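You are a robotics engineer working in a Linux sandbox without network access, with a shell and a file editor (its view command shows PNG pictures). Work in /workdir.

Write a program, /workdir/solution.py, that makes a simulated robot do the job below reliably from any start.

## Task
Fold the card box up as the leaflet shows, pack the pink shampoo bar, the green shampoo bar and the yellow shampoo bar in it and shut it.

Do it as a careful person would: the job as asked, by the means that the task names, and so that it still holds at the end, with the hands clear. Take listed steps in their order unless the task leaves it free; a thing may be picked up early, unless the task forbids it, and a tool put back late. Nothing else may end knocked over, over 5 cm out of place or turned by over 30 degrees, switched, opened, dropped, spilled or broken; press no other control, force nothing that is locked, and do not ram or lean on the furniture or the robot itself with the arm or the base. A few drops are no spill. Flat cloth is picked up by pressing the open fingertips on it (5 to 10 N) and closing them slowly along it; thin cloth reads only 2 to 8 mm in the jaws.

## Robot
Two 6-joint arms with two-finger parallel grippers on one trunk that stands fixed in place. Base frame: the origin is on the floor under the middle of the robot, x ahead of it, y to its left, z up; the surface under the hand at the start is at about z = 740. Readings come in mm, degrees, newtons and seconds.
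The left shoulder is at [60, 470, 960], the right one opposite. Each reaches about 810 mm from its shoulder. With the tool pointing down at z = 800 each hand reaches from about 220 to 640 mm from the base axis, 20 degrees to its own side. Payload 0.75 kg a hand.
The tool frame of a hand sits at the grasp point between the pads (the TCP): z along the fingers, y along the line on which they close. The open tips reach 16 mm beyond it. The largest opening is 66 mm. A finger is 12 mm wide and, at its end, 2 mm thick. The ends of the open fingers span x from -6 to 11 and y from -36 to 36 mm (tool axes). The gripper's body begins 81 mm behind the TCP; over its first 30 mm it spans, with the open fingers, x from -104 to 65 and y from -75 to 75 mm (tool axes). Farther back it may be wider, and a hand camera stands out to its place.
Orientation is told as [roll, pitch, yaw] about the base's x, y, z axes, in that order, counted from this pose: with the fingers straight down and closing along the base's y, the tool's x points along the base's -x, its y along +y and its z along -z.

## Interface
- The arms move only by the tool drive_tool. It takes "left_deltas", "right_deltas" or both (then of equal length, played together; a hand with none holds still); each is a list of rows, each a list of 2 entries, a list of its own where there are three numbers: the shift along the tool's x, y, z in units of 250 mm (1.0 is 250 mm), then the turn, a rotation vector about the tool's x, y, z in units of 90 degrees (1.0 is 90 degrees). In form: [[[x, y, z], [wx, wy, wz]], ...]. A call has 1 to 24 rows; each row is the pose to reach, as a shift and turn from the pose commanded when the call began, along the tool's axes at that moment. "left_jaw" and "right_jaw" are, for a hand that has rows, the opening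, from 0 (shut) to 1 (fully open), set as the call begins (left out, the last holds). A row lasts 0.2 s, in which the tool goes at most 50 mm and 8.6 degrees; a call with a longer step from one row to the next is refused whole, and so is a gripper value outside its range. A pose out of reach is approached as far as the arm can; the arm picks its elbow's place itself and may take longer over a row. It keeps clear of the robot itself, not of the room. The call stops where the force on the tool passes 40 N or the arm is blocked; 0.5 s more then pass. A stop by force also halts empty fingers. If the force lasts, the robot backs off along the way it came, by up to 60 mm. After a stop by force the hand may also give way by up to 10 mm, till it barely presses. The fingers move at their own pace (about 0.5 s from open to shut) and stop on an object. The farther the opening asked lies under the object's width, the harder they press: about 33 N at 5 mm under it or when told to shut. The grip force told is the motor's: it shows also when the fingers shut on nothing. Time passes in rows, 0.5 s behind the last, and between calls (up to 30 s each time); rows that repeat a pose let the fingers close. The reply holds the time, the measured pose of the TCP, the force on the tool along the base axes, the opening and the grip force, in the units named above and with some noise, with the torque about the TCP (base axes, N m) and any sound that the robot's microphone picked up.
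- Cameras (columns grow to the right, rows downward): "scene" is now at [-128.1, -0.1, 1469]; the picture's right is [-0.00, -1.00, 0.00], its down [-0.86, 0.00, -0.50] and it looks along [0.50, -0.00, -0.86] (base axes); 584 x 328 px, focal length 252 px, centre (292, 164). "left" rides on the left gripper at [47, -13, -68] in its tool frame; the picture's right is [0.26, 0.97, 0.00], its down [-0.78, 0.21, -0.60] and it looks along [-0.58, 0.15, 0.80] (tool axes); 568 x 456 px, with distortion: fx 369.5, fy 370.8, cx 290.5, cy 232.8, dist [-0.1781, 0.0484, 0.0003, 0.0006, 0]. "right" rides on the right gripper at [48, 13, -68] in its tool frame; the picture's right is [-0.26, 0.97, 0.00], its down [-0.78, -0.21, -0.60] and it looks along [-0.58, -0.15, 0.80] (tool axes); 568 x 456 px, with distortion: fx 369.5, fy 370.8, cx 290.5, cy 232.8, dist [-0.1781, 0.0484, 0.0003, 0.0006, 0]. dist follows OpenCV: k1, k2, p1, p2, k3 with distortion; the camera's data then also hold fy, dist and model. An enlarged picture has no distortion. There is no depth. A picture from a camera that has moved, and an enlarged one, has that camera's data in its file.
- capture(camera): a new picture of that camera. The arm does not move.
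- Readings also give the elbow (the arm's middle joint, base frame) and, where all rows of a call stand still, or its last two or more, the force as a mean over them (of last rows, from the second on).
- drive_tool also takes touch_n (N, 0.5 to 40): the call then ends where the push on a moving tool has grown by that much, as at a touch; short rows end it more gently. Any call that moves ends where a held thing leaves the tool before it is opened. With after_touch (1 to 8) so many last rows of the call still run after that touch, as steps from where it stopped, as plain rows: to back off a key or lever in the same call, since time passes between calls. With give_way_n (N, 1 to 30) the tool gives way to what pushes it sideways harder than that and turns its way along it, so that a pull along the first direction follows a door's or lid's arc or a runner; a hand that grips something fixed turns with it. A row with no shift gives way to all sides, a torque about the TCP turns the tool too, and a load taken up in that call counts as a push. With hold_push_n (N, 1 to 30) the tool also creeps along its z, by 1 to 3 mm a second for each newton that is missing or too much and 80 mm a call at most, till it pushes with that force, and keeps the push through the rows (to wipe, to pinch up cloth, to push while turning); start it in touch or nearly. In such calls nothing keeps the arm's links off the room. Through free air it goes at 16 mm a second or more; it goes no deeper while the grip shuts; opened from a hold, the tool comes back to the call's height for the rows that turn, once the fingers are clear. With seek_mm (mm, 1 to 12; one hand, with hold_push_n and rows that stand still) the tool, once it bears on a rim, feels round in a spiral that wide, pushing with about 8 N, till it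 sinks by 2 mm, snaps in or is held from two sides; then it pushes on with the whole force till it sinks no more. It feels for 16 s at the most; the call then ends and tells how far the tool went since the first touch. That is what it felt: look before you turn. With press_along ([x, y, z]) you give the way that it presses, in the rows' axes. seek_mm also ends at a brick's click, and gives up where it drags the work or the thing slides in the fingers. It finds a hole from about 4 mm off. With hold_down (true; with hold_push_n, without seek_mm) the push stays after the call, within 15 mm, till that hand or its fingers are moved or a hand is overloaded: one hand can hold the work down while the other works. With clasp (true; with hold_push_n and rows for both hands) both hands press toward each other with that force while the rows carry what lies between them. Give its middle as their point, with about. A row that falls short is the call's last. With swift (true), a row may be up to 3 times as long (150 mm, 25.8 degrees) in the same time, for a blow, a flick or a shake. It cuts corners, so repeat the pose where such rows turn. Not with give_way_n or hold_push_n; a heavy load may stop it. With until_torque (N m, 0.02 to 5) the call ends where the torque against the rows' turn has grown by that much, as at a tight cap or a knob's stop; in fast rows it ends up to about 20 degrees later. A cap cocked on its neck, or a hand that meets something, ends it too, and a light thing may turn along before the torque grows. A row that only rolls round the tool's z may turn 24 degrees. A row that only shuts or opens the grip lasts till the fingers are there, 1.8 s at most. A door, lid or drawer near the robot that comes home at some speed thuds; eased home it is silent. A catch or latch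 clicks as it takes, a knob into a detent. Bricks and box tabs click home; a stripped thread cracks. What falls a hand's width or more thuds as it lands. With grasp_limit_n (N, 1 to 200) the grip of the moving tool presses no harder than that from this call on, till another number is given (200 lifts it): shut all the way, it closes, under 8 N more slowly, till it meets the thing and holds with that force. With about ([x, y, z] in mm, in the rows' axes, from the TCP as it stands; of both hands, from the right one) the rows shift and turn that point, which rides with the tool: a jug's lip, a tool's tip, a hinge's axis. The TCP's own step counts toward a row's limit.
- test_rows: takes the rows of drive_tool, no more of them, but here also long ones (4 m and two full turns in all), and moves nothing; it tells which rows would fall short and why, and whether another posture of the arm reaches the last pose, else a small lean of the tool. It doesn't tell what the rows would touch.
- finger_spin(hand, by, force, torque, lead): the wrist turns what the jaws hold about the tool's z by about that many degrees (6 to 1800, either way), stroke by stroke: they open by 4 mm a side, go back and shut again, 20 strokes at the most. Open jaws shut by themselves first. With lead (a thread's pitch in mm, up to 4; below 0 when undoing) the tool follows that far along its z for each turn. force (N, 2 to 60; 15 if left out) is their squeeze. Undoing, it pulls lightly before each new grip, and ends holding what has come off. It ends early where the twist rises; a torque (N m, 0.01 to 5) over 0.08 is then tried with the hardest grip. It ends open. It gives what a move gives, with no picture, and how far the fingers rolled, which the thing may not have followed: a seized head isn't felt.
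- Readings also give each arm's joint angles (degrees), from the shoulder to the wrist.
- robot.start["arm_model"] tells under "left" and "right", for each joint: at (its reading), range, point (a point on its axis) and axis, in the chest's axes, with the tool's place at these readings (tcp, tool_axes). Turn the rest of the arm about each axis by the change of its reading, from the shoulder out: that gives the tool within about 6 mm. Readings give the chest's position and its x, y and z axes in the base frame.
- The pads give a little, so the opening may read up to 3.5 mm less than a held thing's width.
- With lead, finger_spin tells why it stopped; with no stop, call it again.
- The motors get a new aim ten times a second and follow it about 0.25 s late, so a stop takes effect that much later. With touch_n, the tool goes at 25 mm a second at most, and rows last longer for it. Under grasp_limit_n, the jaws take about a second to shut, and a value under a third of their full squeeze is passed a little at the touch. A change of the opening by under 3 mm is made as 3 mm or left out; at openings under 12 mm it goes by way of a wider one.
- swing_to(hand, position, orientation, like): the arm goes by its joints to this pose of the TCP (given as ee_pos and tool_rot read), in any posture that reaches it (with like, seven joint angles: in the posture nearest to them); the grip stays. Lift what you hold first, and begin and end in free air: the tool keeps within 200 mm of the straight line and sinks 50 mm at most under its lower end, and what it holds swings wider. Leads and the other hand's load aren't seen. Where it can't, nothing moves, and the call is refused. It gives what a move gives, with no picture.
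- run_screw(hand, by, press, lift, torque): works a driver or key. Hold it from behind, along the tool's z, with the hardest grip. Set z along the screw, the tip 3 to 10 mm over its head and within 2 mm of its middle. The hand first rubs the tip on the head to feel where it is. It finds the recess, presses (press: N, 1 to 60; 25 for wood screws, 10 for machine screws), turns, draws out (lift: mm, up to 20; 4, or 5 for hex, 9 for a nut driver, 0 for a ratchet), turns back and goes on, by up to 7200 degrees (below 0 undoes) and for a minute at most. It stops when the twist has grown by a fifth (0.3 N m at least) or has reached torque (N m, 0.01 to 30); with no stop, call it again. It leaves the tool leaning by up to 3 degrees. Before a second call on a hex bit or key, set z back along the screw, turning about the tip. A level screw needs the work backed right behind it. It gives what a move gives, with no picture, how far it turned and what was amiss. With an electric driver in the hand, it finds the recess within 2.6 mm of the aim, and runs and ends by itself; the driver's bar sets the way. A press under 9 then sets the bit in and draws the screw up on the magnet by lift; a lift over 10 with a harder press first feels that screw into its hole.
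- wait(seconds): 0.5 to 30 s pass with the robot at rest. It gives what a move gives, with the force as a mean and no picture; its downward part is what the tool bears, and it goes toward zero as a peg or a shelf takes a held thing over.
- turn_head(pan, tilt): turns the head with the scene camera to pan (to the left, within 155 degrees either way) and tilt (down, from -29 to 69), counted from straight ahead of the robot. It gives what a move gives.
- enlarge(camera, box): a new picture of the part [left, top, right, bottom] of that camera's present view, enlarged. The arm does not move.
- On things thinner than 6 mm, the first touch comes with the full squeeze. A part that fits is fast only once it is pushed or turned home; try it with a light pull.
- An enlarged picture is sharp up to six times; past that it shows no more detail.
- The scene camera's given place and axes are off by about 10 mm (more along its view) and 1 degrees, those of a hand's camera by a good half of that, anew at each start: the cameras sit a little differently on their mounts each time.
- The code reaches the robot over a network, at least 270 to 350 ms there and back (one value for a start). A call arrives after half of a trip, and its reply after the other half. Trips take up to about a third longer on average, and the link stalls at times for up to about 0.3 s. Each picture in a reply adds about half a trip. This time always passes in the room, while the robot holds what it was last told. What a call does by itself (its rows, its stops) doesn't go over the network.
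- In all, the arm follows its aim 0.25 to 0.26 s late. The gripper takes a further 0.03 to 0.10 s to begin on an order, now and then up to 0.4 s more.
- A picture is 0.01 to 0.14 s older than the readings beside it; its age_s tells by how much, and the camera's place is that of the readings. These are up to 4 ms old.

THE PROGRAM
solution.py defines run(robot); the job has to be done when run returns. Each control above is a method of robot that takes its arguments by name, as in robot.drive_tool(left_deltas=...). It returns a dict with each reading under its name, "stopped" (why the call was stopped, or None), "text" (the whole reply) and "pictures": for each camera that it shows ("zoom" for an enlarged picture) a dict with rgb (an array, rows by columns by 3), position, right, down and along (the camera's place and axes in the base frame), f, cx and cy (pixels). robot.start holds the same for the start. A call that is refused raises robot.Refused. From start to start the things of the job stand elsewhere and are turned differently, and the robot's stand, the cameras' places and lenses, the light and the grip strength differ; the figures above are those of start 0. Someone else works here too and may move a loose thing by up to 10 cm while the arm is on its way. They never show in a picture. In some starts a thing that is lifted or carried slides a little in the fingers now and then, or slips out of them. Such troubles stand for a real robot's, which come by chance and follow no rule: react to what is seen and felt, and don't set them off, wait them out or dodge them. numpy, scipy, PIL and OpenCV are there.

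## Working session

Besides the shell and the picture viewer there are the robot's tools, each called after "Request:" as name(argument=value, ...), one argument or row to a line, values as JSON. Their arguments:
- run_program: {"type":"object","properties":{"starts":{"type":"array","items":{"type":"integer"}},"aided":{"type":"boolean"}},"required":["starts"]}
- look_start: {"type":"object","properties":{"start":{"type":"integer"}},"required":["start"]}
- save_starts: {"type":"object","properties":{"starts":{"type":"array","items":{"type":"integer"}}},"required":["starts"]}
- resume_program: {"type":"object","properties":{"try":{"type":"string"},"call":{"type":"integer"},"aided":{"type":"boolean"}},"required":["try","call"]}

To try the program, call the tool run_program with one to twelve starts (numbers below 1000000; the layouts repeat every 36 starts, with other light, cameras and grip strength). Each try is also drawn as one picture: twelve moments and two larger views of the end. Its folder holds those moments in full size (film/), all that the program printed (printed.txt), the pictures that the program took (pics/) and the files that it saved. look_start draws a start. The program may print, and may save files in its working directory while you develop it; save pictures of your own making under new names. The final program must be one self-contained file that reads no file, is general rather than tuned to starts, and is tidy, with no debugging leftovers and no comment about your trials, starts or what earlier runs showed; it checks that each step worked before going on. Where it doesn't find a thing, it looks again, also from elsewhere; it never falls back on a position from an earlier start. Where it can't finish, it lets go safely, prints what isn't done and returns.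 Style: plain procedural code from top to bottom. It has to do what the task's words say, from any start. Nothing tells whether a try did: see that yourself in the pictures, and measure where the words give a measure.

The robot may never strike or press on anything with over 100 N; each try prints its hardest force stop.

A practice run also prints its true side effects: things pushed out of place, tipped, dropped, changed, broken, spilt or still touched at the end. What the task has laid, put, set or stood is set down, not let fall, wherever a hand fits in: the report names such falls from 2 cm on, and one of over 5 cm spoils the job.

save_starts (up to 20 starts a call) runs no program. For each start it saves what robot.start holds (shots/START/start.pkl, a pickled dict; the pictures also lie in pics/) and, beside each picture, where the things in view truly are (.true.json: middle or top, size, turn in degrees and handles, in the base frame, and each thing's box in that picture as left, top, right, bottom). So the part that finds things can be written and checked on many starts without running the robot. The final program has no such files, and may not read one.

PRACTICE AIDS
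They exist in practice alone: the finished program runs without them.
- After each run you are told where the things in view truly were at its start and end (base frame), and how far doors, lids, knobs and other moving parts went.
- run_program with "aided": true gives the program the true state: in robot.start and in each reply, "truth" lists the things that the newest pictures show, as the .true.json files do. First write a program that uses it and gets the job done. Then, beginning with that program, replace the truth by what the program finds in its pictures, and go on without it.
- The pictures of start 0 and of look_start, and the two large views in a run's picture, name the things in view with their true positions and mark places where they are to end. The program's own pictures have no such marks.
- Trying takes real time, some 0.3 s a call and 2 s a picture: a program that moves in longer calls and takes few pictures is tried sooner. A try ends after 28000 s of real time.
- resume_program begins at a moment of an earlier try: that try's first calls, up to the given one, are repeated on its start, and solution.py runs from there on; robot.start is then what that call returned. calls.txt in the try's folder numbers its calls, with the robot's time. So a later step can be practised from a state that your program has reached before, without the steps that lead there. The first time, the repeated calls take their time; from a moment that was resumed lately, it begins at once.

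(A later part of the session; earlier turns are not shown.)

```bash
cd /workdir; cat src/1_arm.py
```

```text
"""Fold the card box as its leaflet shows, pack the three shampoo bars in it and shut it.

Lengths are in mm, angles in degrees and forces in newtons.  A pose is (position, rotation matrix).
The box frame lies in the middle of the base on the table: u runs along the front wall, v toward
the lid and z up.
"""
import itertools
import warnings
from types import SimpleNamespace

import cv2
import numpy as np
from scipy.optimize import least_squares
from scipy.spatial.transform import Rotation


class Trouble(Exception):
    """A step did not go as planned."""


# ---------------------------------------------------------------- vectors and rotations

UP = np.array([0., 0., 1.])
DOWN = np.diag([-1., 1., -1.])
TABLE = 740.


def vec(*values):
    return np.array(values, float)


def unit(v):
    return np.asarray(v, float) / np.linalg.norm(v)


def sin(a):
    return np.sin(np.radians(a))


def cos(a):
    return np.cos(np.radians(a))


def heading(d):
    return np.degrees(np.arctan2(d[1], d[0]))


def wrap(a):
    return (a + 180) % 360 - 180


def rot(w):
    """Matrix of a rotation vector."""
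    return cv2.Rodrigues(np.radians(np.asarray(w, float)))[0]


def rotvec(R):
    return np.degrees(Rotation.from_matrix(R).as_rotvec())


def axes(z, y):
    """Tool axes with the fingers along z, closing as nearly along y as can be."""
    z = unit(z)
    y = unit(y - z * (y @ z))
    return np.column_stack([np.cross(y, z), y, z])


def between(a, b, step, turn):
    """Evenly spaced poses that lead from a to b."""
    w = rotvec(b[1] @ a[1].T)
    n = int(np.ceil(max(np.linalg.norm(b[0] - a[0]) / step, np.linalg.norm(w) / turn, 1e-6)))
    return [(a[0] + (b[0] - a[0]) * k / n, rot(w * k / n) @ a[1]) for k in range(1, n + 1)]


# ---------------------------------------------------------------- arm model

HANDS = ('left', 'right')
SIGN = {'left': 1, 'right': -1}
SHOULDER = {hand: vec(60, 470 * SIGN[hand], 960) for hand in HANDS}
PARK = {hand: SHOULDER[hand] + (250, 0, 70) for hand in HANDS}
JOINT_LOW = vec(-175, -104, 2, -175, -105, -175)
JOINT_HIGH = vec(175, 70, 178, 175, 126, 175)
FRICTION = vec(.22, .75, .55, .25, .22, .3)
STIFFNESS = vec(80, 200, 240, 55, 110, 20)
LAST_LINK = np.array([[0, 0, 1.], [0, 1, 0], [-1, 0, 0]])
TIP = 16.
OPEN = 66.


def forward(hand, q):
    """Pose of the TCP, and a point on each joint's axis with its direction."""
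    s = SIGN[hand]
    joint_axes = np.array([[0, 0, -s], [0, 1, 0], [0, 1, 0], [-s, 0, 0], [0, 1, 0], [-s, 0, 0]])
    links = [SHOULDER[hand], (0, 0, 0), (59.55, 0, 300), (0, 0, 0), (300, 0, 0), (0, 0, 0)]
    p, R, points, directions = np.zeros(3), np.eye(3), [], []
    for link, axis, angle in zip(links, joint_axes, q - vec(0, 0, 90, 0, 0, 0)):
        p = p + R @ link
        points.append(p)
        directions.append(R @ axis)
        R = R @ rot(axis * angle)
    return p + R[:, 0] * 199.7, R @ LAST_LINK, np.array(points), np.array(directions)


def inverse(hand, p, R):
    """Joint angles with the wrist bent down, or None where the arm is too short."""
    s = SIGN[hand]
    wrist = p - R[:, 2] * 199.7 - SHOULDER[hand]
    upper, d = np.hypot(59.55, 300), np.linalg.norm(wrist)
    if not 60 < d < upper + 299.5:
        return None
    swing, rise = heading(wrist), np.degrees(np.arcsin(wrist[2] / d))
    high = rise + np.degrees(np.arccos((upper ** 2 + d * d - 9e4) / (2 * upper * d)))
    low = rise - np.degrees(np.arccos((9e4 + d * d - upper ** 2) / (600 * d)))
    rest = (rot(UP * swing) @ rot((0, -low, 0))).T @ R @ LAST_LINK.T
    a, b, c = Rotation.from_matrix(rest).as_euler('XYX', degrees=True)
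    return vec(-s * swing, 78.773 - high, 11.227 + high - low, -s * a, b, -s * c)


def nearest_joints(hand, p, R, q):
    """Joint angles for a pose, found from a posture close to it."""
    for _ in range(25):
        at, facing, points, directions = forward(hand, q)
        error = np.r_[p - at, 200 * np.radians(rotvec(R @ facing.T))]
        if np.abs(error).max() < .02:
            break
        J = np.vstack([np.cross(directions, at - points).T, 200 * directions.T])
        q = q + np.degrees(np.linalg.solve(J.T @ J + 25 * np.eye(6), J.T @ error))
    return q


def leeway(hand, p, R):
    """Degrees left to the nearest joint limit; below zero where the pose is out of reach."""
    q = inverse(hand, p, R)
    if q is None:
        return -99.
    return min((q - arms[hand].offset - JOINT_LOW).min(), (JOINT_HIGH + arms[hand].offset - q).min())


def comfortable(hand, p, R):
    """Whether a pose is well within reach, with a bent wrist and the gripper clear of the robot's plate."""
    q = inverse(hand, p, R)
    body = p + np.array([(0, 75, -96), (0, -75, -96), (65, 0, -81), (-65, 0, -81), (0, 48, -35), (0, -48, -35)]) @ R.T
    return (q is not None and np.all((q > JOINT_LOW + 3)[:5] & (q < JOINT_HIGH - 3)[:5]) and q[4] > 13
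            and np.all((body[:, 0] > 188) | (body[:, 2] > 880))
            and all(np.linalg.norm(p[:2] - at[:2]) > 25 or abs(p[2] - at[2]) > 80 for at in arms[hand].barred))


def lead(hand, q, way, push):
    """How far the soft joints' command must lead them: for weight, friction and a push of the tips."""
    p, R, points, directions = forward(hand, q)

    def torque(at, force):
        return np.cross(directions, (at - points) / 1000) @ force

    elbow, wrist, gripper = (torque(at, -9.81 * UP) for at in (points[2], points[4], p - R @ (15, 0, 110)))
    sag = (vec(0, .144, 0, 0, 0, 0) * elbow + vec(0, .072, .09, 0, 0, 0) * wrist
           + vec(0, .104, .13, .585, .052, 0) * gripper)
    return FRICTION * way - sag + np.degrees(torque(p + TIP * R[:, 2], push) / STIFFNESS)


# ---------------------------------------------------------------- readings and motion

rig = SimpleNamespace(robot=None, reading={}, clicks=0, last=None, scene=None, scene_pose=None)
arms = {hand: SimpleNamespace(offset=np.zeros(6), mount=np.zeros(6), sent=None, aim=None, q=None,
                              way=np.zeros(6), stopped=False, barred=[]) for hand in HANDS}
NO_PUSH = np.zeros(3)


def call(control, **arguments):
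    """Use one of the robot's controls and keep what it reads."""
    try:
        reply = getattr(rig.robot, control)(**arguments)
    except rig.robot.Refused as refusal:
        raise Trouble(f'{control} was refused: {refusal}') from None
    rig.reading.update(reply)
    rig.clicks += sum(line.count('click') for line in reply['text'].splitlines() if 'heard' in line)
    return reply


def read_pose(hand):
    turned = Rotation.from_euler('xyz', rig.reading[hand + '_tool_rot'], degrees=True)
    return vec(*rig.reading[hand + '_ee_pos']), turned.as_matrix() @ DOWN


def read_joints(hand):
    return nearest_joints(hand, *read_pose(hand), np.delete(rig.reading[hand + '_joint angles'], 2))


def pose(hand):
    """Where the TCP truly is, after calibration."""
    return forward(hand, read_joints(hand) + arms[hand].offset)[:2]


def width(hand):
    return rig.reading[hand + '_width']


def fingertip(hand, side=0):
    p, R = pose(hand)
    return p + R @ (0, side * width(hand) / 2, TIP)


def tips_at(point, R, side=0, opening=0):
    """The pose that puts one fingertip (side 1 or -1), or the middle between both, on a point."""
    return point - R @ (0, side * opening / 2, TIP), R


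def restart(hand, sent):
    """Go on from where the hand is now."""
    arm = arms[hand]
    arm.sent, arm.aim, arm.q, arm.way = sent, pose(hand), read_joints(hand) + arm.offset, np.zeros(6)


def settle(hand):
    """Send a known pose, since rows count from the last one sent.  Only for a hand in free air."""
    p, R = read_pose(hand)
    p = p + 15 * UP
    angles = Rotation.from_matrix(R @ DOWN).as_euler('xyz', degrees=True)
    call('swing_to', hand=hand, position=p.tolist(), orientation=angles.tolist())
    arms[hand].stopped = False
    restart(hand, (p, R))


def plan_rows(hand, path, push, step, turn, still):
    """The commands that lead the true TCP along a path, each with the state that it leaves."""
    arm = arms[hand]
    sent, aim, q, way, rows = arm.sent, arm.aim, arm.q, arm.way, []
    for point in path:
        for aim in between(aim, point, step, turn):
            if leeway(hand, *aim) <= 0:
                raise Trouble(f'the {hand} hand does not reach {aim[0].round()}')
            goal = inverse(hand, *aim)
            if goal[4] < 12 or abs(goal[3] - q[3]) > 60:
                goal = nearest_joints(hand, *aim, q)
            way = way / 2 if still else np.clip(way + (goal - q) * 4, -1, 1)
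            q = goal
            ahead = lead(hand, q, way, point[2] if len(point) > 2 else push)
            for sent in between(sent, forward(hand, q - arm.offset + ahead), 48, 8.4):
                rows.append((sent, aim, q, way))
    return rows


def send(hand, poses, **options):
    """Command up to 24 poses.  Returns why the call was stopped, if it was; the commands of both
    hands are then their measured poses."""
    p, R = arms[hand].sent
    options[hand + '_deltas'] = [[((at - p) @ R / 250).tolist(), (rotvec(R.T @ facing) / 90).tolist()]
                                 for at, facing in poses]
    reply = call('drive_tool', **options)
    arms[hand].sent = poses[-1]
    stopped = reply['stopped'] or next((key for key in reply if 'out of reach' in key), None)
    for each in HANDS if stopped else ():
        p, R = read_pose(each)
        arms[each].sent, arms[each].stopped = (p + 2 * UP, R), True
    return stopped


def drive(hand, path, jaw=None, push=NO_PUSH, hold=0, step=30, turn=6, still=False, **options):
    """Move through poses; a third entry of a pose, or push, is the force that the tips exert."""
    arm, other, rig.last = arms[hand], HANDS[hand == 'left'], hand
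    rows = plan_rows(hand, path, push, step, turn, still)
    rows += rows[-1:] * hold
    if jaw is not None:
        options[hand + '_jaw'] = float(np.clip(jaw / OPEN, 0, 1))
    while rows:
        holding = arms[other].sent
        stopped = send(hand, [sent for sent, *_ in rows[:24]], **options)
        if not stopped:
            _, arm.aim, arm.q, arm.way = rows[:24][-1]
            rows = rows[24:]
        elif 'left the tool' in stopped:
            # Sprung card that eases in the jaws ends a call as a lost load would; the path goes on.
            if not parked(other):
                send(other, between(arms[other].sent, holding, 4, 2))
            done = max(1, int(stopped.split('row ')[1].split()[0]) - 1)
            last = rows[done - 1]
            rows = [(sent, *last[1:]) for sent in between(arm.sent, last[0], 48, 8.4)] + rows[done:]
        else:
            if 'out of reach' in stopped:
                arm.barred.append(rows[:24][-1][1][0])
            for each in HANDS:
                restart(each, arms[each].sent)
            raise Trouble(f'the {hand} hand was stopped: {stopped}')


def go(hand, goal, **options):
    drive(hand, [goal], **options)


def grip(hand, opening, rows=3, **options):
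    go(hand, arms[hand].aim, jaw=opening, hold=rows - 1, **options)


def within_reach(hand, p, R):
    """A pose, drawn toward the shoulder as far as need be."""
    inward = unit((SHOULDER[hand] - p) * (1, 1, 0))
    return next((p + inward * d for d in range(0, 100, 4) if leeway(hand, p + inward * d, R) > .5), p), R


def rise(hand, by):
    go(hand, within_reach(hand, pose(hand)[0] + by * UP, arms[hand].aim[1]))


def press(hand, goal, force):
    """Land on something and build the push up gently."""
    p, R = goal
    ramp = [(p, R, -UP * f) for f in np.linspace(0, force, 6)[1:]]
    drive(hand, [(p + 1.5 * UP, R)] + ramp, hold=1, still=True)


def travel(hand, goal, **options):
    """A long move by the joints that never sinks under its lower end."""
    if leeway(hand, *goal) <= 0:
        raise Trouble(f'the {hand} hand does not reach {goal[0].round()}')
    if arms[hand].stopped and parked(hand):
        settle(hand)
    start, end = arms[hand].q, inverse(hand, *goal)
    poses = [forward(hand, q)[:2] for q in np.linspace(start, end, int(np.abs(end - start).max() / 3) + 2)]
    floor = min(poses[0][0][2], goal[0][2])
    poses = [(vec(p[0], p[1], max(p[2], floor)), R) for p, R in poses]
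    path = poses[:1]
    for here, ahead in zip(poses[1:], poses[2:]):
        if len(between(path[-1], ahead, 38, 7.2)) > 1:
            path.append(here)
    drive(hand, path[1:] + poses[-1:], step=40, turn=7.5, **options)


def parked(hand):
    return np.linalg.norm(arms[hand].aim[0] - PARK[hand]) < 30


def park(hand):
    """Wait high in front of the shoulder, clear of the other hand and of the head's view."""
    if arms[hand].aim[0][2] < TABLE + 150:
        travel(hand, forward(hand, arms[hand].q - vec(0, 14, 0, 0, 0, 0))[:2])
    if not parked(hand):
        travel(hand, (PARK[hand], DOWN), jaw=OPEN, grasp_limit_n=200)
```

```bash
cd /workdir; cat src/4_fold.py
```

```text
# ---------------------------------------------------------------- working at a crease

def crease_at(hand, u, v, outward, facing=None):
    """A hand's way of working at a crease.  Its fingers close across the crease; the outer one is on
    the side of the panel that folds.  facing, if given, is the way that the tool's x should point."""
    crease = SimpleNamespace(hand=hand, origin=on_box(u, v, 0), out=along_box(*outward), side=1)
    x = tilted(crease, 0)[:, 0]
    wanted = along_box(*facing) if facing else SHOULDER[hand] - crease.origin
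    if x @ wanted < 0:
        crease.side = -1
    return crease


def tilted(crease, tilt):
    """The tool's axes, tilted so that the fingers point outward."""
    return axes(crease.out * sin(tilt) - UP * cos(tilt), crease.side * crease.out)


def inner_tip(crease, x, z, tilt, opening):
    """The pose with the inner fingertip at x outward from the crease and z over the table."""
    return tips_at(crease.origin + crease.out * x + UP * z, tilted(crease, tilt), -crease.side, opening)


def outer_tip(crease, x, z, tilt, opening):
    return tips_at(crease.origin + crease.out * x + UP * z, tilted(crease, tilt), crease.side, opening)


def tip_place(crease, which):
    """Where the inner (-1) or outer (1) fingertip is: outward from the crease, and over the table."""
    d = fingertip(crease.hand, which * crease.side) - crease.origin
    return vec(d @ crease.out, d[2])


def force(crease, outward, up):
    return crease.out * outward + UP * up


def turned(angle, x, z=0):
    """A point (x outward, z up) of a panel after the panel has turned about its crease."""
    return vec(x * cos(angle) - z * sin(angle), x * sin(angle) + z * cos(angle))


HINGE = vec(0, CARD / 2)


# ---------------------------------------------------------------- moving the box over the table

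job = SimpleNamespace(near=0., far=0., obstacles=np.zeros((0, 3)), others=[], board_home=None, first_side=0, row=0)
WHOLE, BUILT = (-145, 145, -172, 290, 0), (-104, 104, -80, 290, 0)


def intrusion(p, yaw, room):
    """How deep the board, the bars or the far end of the free table reach into the room that a step
    needs: rectangles (u, u, v, v, height under which things do no harm)."""
    depth = max(0, corners(p, yaw)[:, 0].max() - job.far)
    u, v, z = ((job.obstacles - p) @ rot(UP * yaw)).T
    for u0, u1, v0, v1, height in room:
        depth += np.min([u - u0, u1 - u, v - v0, v1 - v], axis=0)[z > height].max(initial=0)
    return depth


def carried(goal, p, yaw):
    """A pose at the box, were the box moved to another place."""
    R = rot(UP * (yaw - box.yaw))
    return p + R @ (goal[0] - box.p), R @ goal[1]


def choose_place(wish, poses, room, yaws):
    """The place nearest to a wish where the hands reach these poses and there is room, and its cost."""
    def cost(place):
        p, yaw = place
        stays = 25 * (p is box.p)
        return np.linalg.norm(p[:2] - wish) + 3 * abs(wrap(yaw - 180)) + 20 * intrusion(p, yaw, room) - stays

    def works(place):
        moved = [(hand, *carried(goal, *place)) for hand, goal in poses]
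        tips = [p + R @ (0, side * OPEN / 2, TIP) for _, p, R in moved for side in (1, -1)]
        return (all(tip[0] > job.near or tip[2] > TABLE + 15 for tip in tips)
                and all(comfortable(*goal) for goal in moved))

    nearest = max(290, 10 * int(job.near / 10) + 50)
    places = [(vec(x, y, TABLE), yaw) for x in range(nearest, 490, 10) for y in range(-330, 0, 10) for yaw in yaws]
    costs = sorted((cost(place), k) for k, place in enumerate(places + [(box.p, box.yaw)]))
    for value, k in costs:
        place = places[k] if k < len(places) else (box.p, box.yaw)
        if works(place):
            return value, place
    return np.inf, None


def lean_on(hand, point, toward, lean, push, facing=None):
    """Hold the card down with the shut fingers, which point down and along the box direction toward."""
    crease = crease_at(hand, *point, toward, facing)
    travel(hand, inner_tip(crease, 0, 75, lean, 0), jaw=0, grasp_limit_n=200)
    go(hand, inner_tip(crease, 0, 11, lean, 0))
    press(hand, inner_tip(crease, 0, CARD, lean, 0), push)


def drag(hand, start, by):
    """Slide a thing over the table under a light press at a point of its top."""
    def tip(at):
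        outward = (at - SHOULDER[hand]) * (1, 1, 0)
        lean = np.clip(np.linalg.norm(outward) / 6 - 75, 0, 26 if hand == 'right' else 42)
        return tips_at(at, axes(unit(outward) * sin(lean) - UP * cos(lean), np.cross(UP, outward)))

    travel(hand, tip(start + 72 * UP), jaw=0, grasp_limit_n=200)
    go(hand, tip(start + 8 * UP))
    press(hand, tip(start), 7)
    drive(hand, [tip(at) for at in np.linspace(start, start + 1.05 * by, 6)[1:]], push=5 * unit(by) - 7 * UP,
          step=15, hold=1)
    rise(hand, 90)


def shove(hand, start, by, down):
    """Push a thing along with both open fingertips, which lead the hand."""
    fingers = unit(by) * sin(28) - UP * cos(28)
    R = max((axes(fingers, side * np.cross(UP, by)) for side in (1, -1)),
            key=lambda R: min(leeway(hand, *tips_at(at, R)) for at in (start, start + by)))
    travel(hand, tips_at(start + 75 * UP, R), jaw=OPEN, grasp_limit_n=200)
    go(hand, tips_at(start + 8 * UP, R))
    press(hand, tips_at(start, R), down)
    go(hand, tips_at(start + by, R), push=4 * unit(by) - down * UP, step=8, hold=1)
    go(hand, tips_at(start + by - 12 * unit(by) + 8 * UP, R))
    rise(hand, 80)
    park(hand)


def side_pinch(s, v, facing, radius=28):
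    crease, angle = crease_at('right', 96.5 * s, v, (s, 0), (0, facing)), box.angle['side', s]
    return inner_tip(crease, *HINGE + turned(angle, radius), angle - 90, 0)


def carry(p, yaw):
    """Take a raised side by its faces and slide the box to a place.  A half turn goes in two parts,
    with the lid passing on the robot's side."""
    turn = wrap(yaw - box.yaw - 80) + 80
    if turn > 110:
        carry((box.p + p) / 2, box.yaw + turn / 2)
        look()
        return carry(p, yaw)
    ways = []
    for swerve, s, facing, v in itertools.product((0, 25), (1, -1), (1, -1), (30, -20)):
        hold, places = side_pinch(s, v, facing), []
        for share in np.linspace(0, 1, 11)[1:]:
            at, toward = box.p + (p - box.p) * share, box.yaw + turn * share
            over = max(0, corners(at, toward)[:, 0].max() - job.far - 10)
            places.append((at + vec(swerve * sin(180 * share) - over * (share < 1), 0, 0), toward))
        path = [carried((hold[0] + 2 * UP, hold[1]), *place) for place in places]
        if box.angle['side', s] > 60 and all(comfortable('right', *goal) for goal in [hold] + path):
            rolls = [inverse('right', *goal)[5] for goal in [hold] + path]
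            if np.abs(rolls).max() < 170 and np.abs(np.diff(rolls)).max() < 90:
                ways.append((np.abs(rolls).mean() - v + 10 * swerve, side_pinch(s, v, facing, 85), hold, path))
    if not ways:
        raise Trouble('there is no way to move the box')
    _, hover, hold, path = min(ways, key=lambda way: way[0])
    travel('right', hover, jaw=36, grasp_limit_n=200)
    go('right', hold)
    grip('right', 0, 4)
    if not 1 < width('right') < 6:
        raise Trouble('the side was missed')
    drive('right', path + [carried(hold, p, yaw)], step=20, turn=5, hold=1)
    box.p, box.yaw = p, yaw
    grip('right', 30, 2)
    rise('right', 70)


def bring(wish, poses, room):
    """Put the box where the next step can be done, unless it is there already."""
    handle = max((-1, 1), key=lambda s: box.angle['side', s] > 60)
    _, place = choose_place(wish, poses + [('right', side_pinch(handle, 30, 1))], room, range(160, 211, 10))
    if not place:
        raise Trouble('there is no place for the next step')
    if place[0] is not box.p:
        carry(*place)
        look()
        if np.linalg.norm(box.p - place[0]) > 20 or abs(wrap(box.yaw - place[1])) > 8:
            raise Trouble('the box did not come along')


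# ---------------------------------------------------------------- folding a panel up with one hand
#
# The inner fingertip holds the card down beside the crease.  The outer pad is shut against the
# panel's edge, and the hand tilts about the inner tip, which lifts the edge by friction.  The card
# springs part of the way back, so it takes a few strokes; the last one shuts the fingers on the
# upright panel and bends it far enough over to stay square.

def depth_on_pad(length, inset, angle, tilt):
    return length * sin(angle - tilt) - inset * sin(tilt) - CARD / 2 * cos(tilt)


def span(length, inset, angle, tilt):
    """The opening between an inner tip inset from the crease and the edge of a panel at this angle."""
    return (turned(angle - tilt, length, -CARD / 2)[0] + inset * cos(tilt) - CARD / 2 * sin(tilt)
            - .105 * max(0, depth_on_pad(length, inset, angle, tilt)))


def feel_level(crease, inset):
    """Stand the inner tip on the card and the outer one on the table.  Returns height and tilt."""
    hand, push = crease.hand, force(crease, 0, -19)
    go(hand, inner_tip(crease, -inset, 9, 2, OPEN))
    press(hand, inner_tip(crease, -inset, CARD, 2, OPEN), 19)
    card = tip_place(crease, -1)[1]
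    go(hand, outer_tip(crease, OPEN - inset, card - 2.5, -4.5, OPEN), push=push, hold=1, turn=2.5)
    table = tip_place(crease, 1)[1]
    tilt = level = np.degrees((table - card) / OPEN) + .35
    for _ in range(3):
        go(hand, inner_tip(crease, -inset, card, tilt, OPEN), push=push, hold=1, turn=1.5)
        inner, outer = tip_place(crease, -1)[1], tip_place(crease, 1)[1]
        if -.1 < outer - table < .9 and inner - card < .3:
            break
        tilt += level - np.degrees((outer - inner) / OPEN)
    return card, tilt


def stroke(crease, length, angle, top, curl):
    """One stroke on a panel that stands at this angle."""
    hand = crease.hand
    if angle < 6:
        inset = 56 - length
        travel(hand, inner_tip(crease, -inset, 70, 2, OPEN), jaw=OPEN, grasp_limit_n=200)
        z, level = feel_level(crease, inset)
        angle, top = 0, min(top, 29)
    else:
        inset, level = min(31, 62 - turned(angle, length, -CARD / 2)[0]), 1
        opening = min(OPEN, span(length, inset, angle, level) + 8)
        travel(hand, inner_tip(crease, -inset, 70, level, OPEN), jaw=OPEN, grasp_limit_n=200)
        go(hand, inner_tip(crease, -inset, 9, level, OPEN))
        if opening < OPEN:
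            go(hand, inner_tip(crease, -inset, 9, level, opening), jaw=opening, hold=1)
        press(hand, inner_tip(crease, -inset, CARD, level, opening), 19)
        z = tip_place(crease, -1)[1]
    # An outer tip that bears on the table too hard does not slide to the edge: tilting eases it.
    for level in level + vec(0, .7, 1.4, 2.1):
        go(hand, inner_tip(crease, -inset, z, level, span(length, inset, angle, level)), jaw=0, grasp_limit_n=9,
           push=force(crease, -1.5, -19), hold=6, still=True)
        if angle or width(hand) < 60.5:
            break
    inset = width(hand) - span(length, 0, angle, level)
    crease.origin = crease.origin + crease.out * (tip_place(crease, -1)[0] + inset)
    depth = max(1, depth_on_pad(length, inset, angle, level))

    def lifted(tilt):
        return np.degrees(np.arcsin(min(1, (depth + inset * sin(tilt) + CARD / 2 * cos(tilt)) / length)))

    def opening_at(tilt):
        return span(length, inset, tilt + min(62, lifted(tilt)), tilt) - tilt / 20

    drive(hand, [inner_tip(crease, -inset, z, tilt, opening_at(tilt)) for tilt in np.linspace(level, top, 15)[1:]],
          jaw=opening_at(top) - 7, push=force(crease, -3, -19), hold=1)
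    opening = width(hand)
    if curl and angle > 35 and (lifted(top) > 55 or opening < opening_at(top) - 6):
        while opening > curl + 1 and width(hand) < opening + 4:
            opening = max(curl, opening - 6)
            go(hand, inner_tip(crease, -inset, z, top, opening + 1), jaw=opening - 2, grasp_limit_n=22,
               push=force(crease, -5, -17), hold=1, still=True)
    call('wait', seconds=3)
    first = min(OPEN, width(hand) + 4)
    for opening in np.linspace(first, OPEN, int((OPEN - first + 7.5) / 8) + 1):
        go(hand, inner_tip(crease, -inset, z, top, opening), jaw=opening, push=force(crease, 0, -9), still=True)
    drive(hand, [inner_tip(crease, -inset, 30, top, OPEN), inner_tip(crease, 8 - inset, 70, 0, OPEN)])


def stroke_poses(u, v, outward, length, top):
    """The poses of a stroke that ask most of the right arm."""
    crease = crease_at('right', u, v, outward)
    return ([('right', inner_tip(crease, length - 54, CARD, -5, OPEN))]
            + [('right', inner_tip(crease, -31, CARD, top - less, 30)) for less in (0, 8, 16)])


def look_at_crease(u, v, outward):
    R = tilted(crease_at('right', u, v, outward), 0)
    look(*[((u + outward[0] * x, v + outward[1] * x, 15), rot(UP * turn) @ R) for x, turn in ((10, 0), (30, 20))])


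def fold_up(name, u, v, outward, length, target, top, curl):
    """Stroke a panel until it stands at the target angle, or nearly so after several full strokes."""
    full = 0
    for strokes in itertools.count():
        angle = box.angle[name]
        if angle >= target - 1.5 * full:
            return
        if strokes == 12:
            raise Trouble(f'the panel stays at {angle:.0f} degrees')
        full += angle > target - 10
        expect_between(name, angle - 16, angle + (70 if angle > 28 else 42))
        for ear in hanging_on([name]) - {name}:
            if angle > 30:
                expect_between(ear, -40, 0)
        stroke(crease_at('right', u, v, outward), length, angle, top, curl)
        look_at_crease(u, v, outward)


def side_poses(s):
    return stroke_poses(96.5 * s, 0, (s, 0), 45, 42)


def raise_side(s):
    fold_up(('side', s), 96.5 * s, 0, (s, 0), 45, 86.5, 42, 5)


def raise_first_side():
    """Slide the blank to where one of its sides can be raised, and raise that."""
    look()
    plans = []
    for s in (1, -1):
        cost, place = choose_place((340, -200), side_poses(s), [WHOLE], [box.yaw])
        plans.append((cost + 50 * (along_box(s, 0)[0] < 0) - 3 * box.angle['side', s], s, place))
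    _, job.first_side, place = min(plans, key=lambda plan: plan[0])
    if not place:
        raise Trouble('there is no place to begin')
    if place[0] is not box.p:
        drag('right', on_box(0, 20, CARD), place[0] - box.p)
        box.p = place[0]
        look()
    raise_side(job.first_side)


def raise_other_side():
    """With the first side as a handle, turn the blank square for the other."""
    look()
    bring((375, -215), side_poses(-job.first_side), [WHOLE])
    raise_side(-job.first_side)


# ---------------------------------------------------------------- the four ears

EARS = [('back ear', -1), ('front ear', -1), ('back ear', 1), ('front ear', 1)]
EAR_GOAL = {'back ear': 90, 'front ear': 88.5}


def ear_pose(ear, angle, height, flip):
    """The pose that pinches an ear by its faces, from above, when it stands at this angle."""
    s, end = ear[1], 1 if ear[0] == 'back ear' else -1
    up = along_box(s * cos(89), 0, sin(89))
    out = along_box(0, end) * cos(angle) + along_box(-s * sin(89), 0, cos(89)) * sin(angle)
    at = on_box(96.5 * s, 68.2 * end, CARD / 2) + up * height + out * 38
    return tips_at(at, axes(-up, np.cross(-up, flip * out)))


def turn_ear(ear, farthest):
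    """Pinch an ear, turn it well past square, and let it go where it is to stand."""
    def room(flip):
        poses = [ear_pose(ear, angle, 37, flip) for angle in np.linspace(min(start, -10), 168, 16)]
        least = min(leeway('right', *goal) for goal in poses)
        smooth = least > 0 and np.abs(np.diff([inverse('right', *goal) for goal in poses], axis=0)).max() < 40
        return min(12, least) + flip / 10 if smooth else -99

    start, goal = max(-30, box.angle[ear]), EAR_GOAL[ear[0]]
    flip = max((1, -1), key=room)
    expect_between(ear, start - 16, 104)
    travel('right', ear_pose(ear, start, 78, flip), jaw=44, grasp_limit_n=200)
    go('right', ear_pose(ear, start, 37, flip))
    grip('right', 0, 4)
    if width('right') > 1:
        for a, b, rest in ((start, farthest, 15), (farthest, goal, 0)):
            arc = np.linspace(a, b, int(abs(b - a) / 7) + 2)[1:]
            drive('right', [ear_pose(ear, angle, 37, flip) for angle in arc], turn=8, hold=rest)
        box.angle[ear] = goal
        expect_between(ear, 56, 104)
    grip('right', 20, 2)
    rise('right', 50)


def fold_ears():
    """The left hand holds the blank down while the right one turns the ears in."""
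    look()
    holder = inner_tip(crease_at('left', -10, -155, (0, 1)), 0, CARD, 32, 0)
    poses = [('right', ear_pose(ear, angle, 37, 1)) for ear in EARS for angle in (0, 80, 160)]
    bring((372, -215), poses + [('left', holder)], [WHOLE, (-45, 25, -205, -150, 12)])
    lean_on('left', (-10, -155), (0, 1), 32, 14, (1, 0))
    farthest = {ear: 161 if ear[0] == 'back ear' else 156 for ear in EARS}
    for _ in range(4):
        amiss = [ear for ear in EARS if abs(box.angle[ear] - EAR_GOAL[ear[0]]) > 3.5]
        if not amiss:
            rise('left', 80)
            park('left')
            return
        for ear in amiss:
            short = EAR_GOAL[ear[0]] - box.angle[ear]
            if 0 < short < 20:
                farthest[ear] = min(170, farthest[ear] + 1.7 * short)
            turn_ear(ear, farthest[ear] if short > 0 else 70 + 2 * short)
        look()
    raise Trouble('the ears do not stand square')
```

```bash
cd /workdir; python3 build.py; cp solution.py bak/solution_123.py; python3 -m pyflakes solution.py 2>&1 | head; awk 'length>120' solution.py; grep -n "pickle\|open(" solution.py; tail -5 solution.py
```

```text
2073 lines
python3.13: No module named pyflakes
                let_go()
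        else:
            print('Not done: ' + ', '.join(what for what, _ in STEPS[k:]) + '.')
            return
    print('The box is folded, packed and shut.')
```

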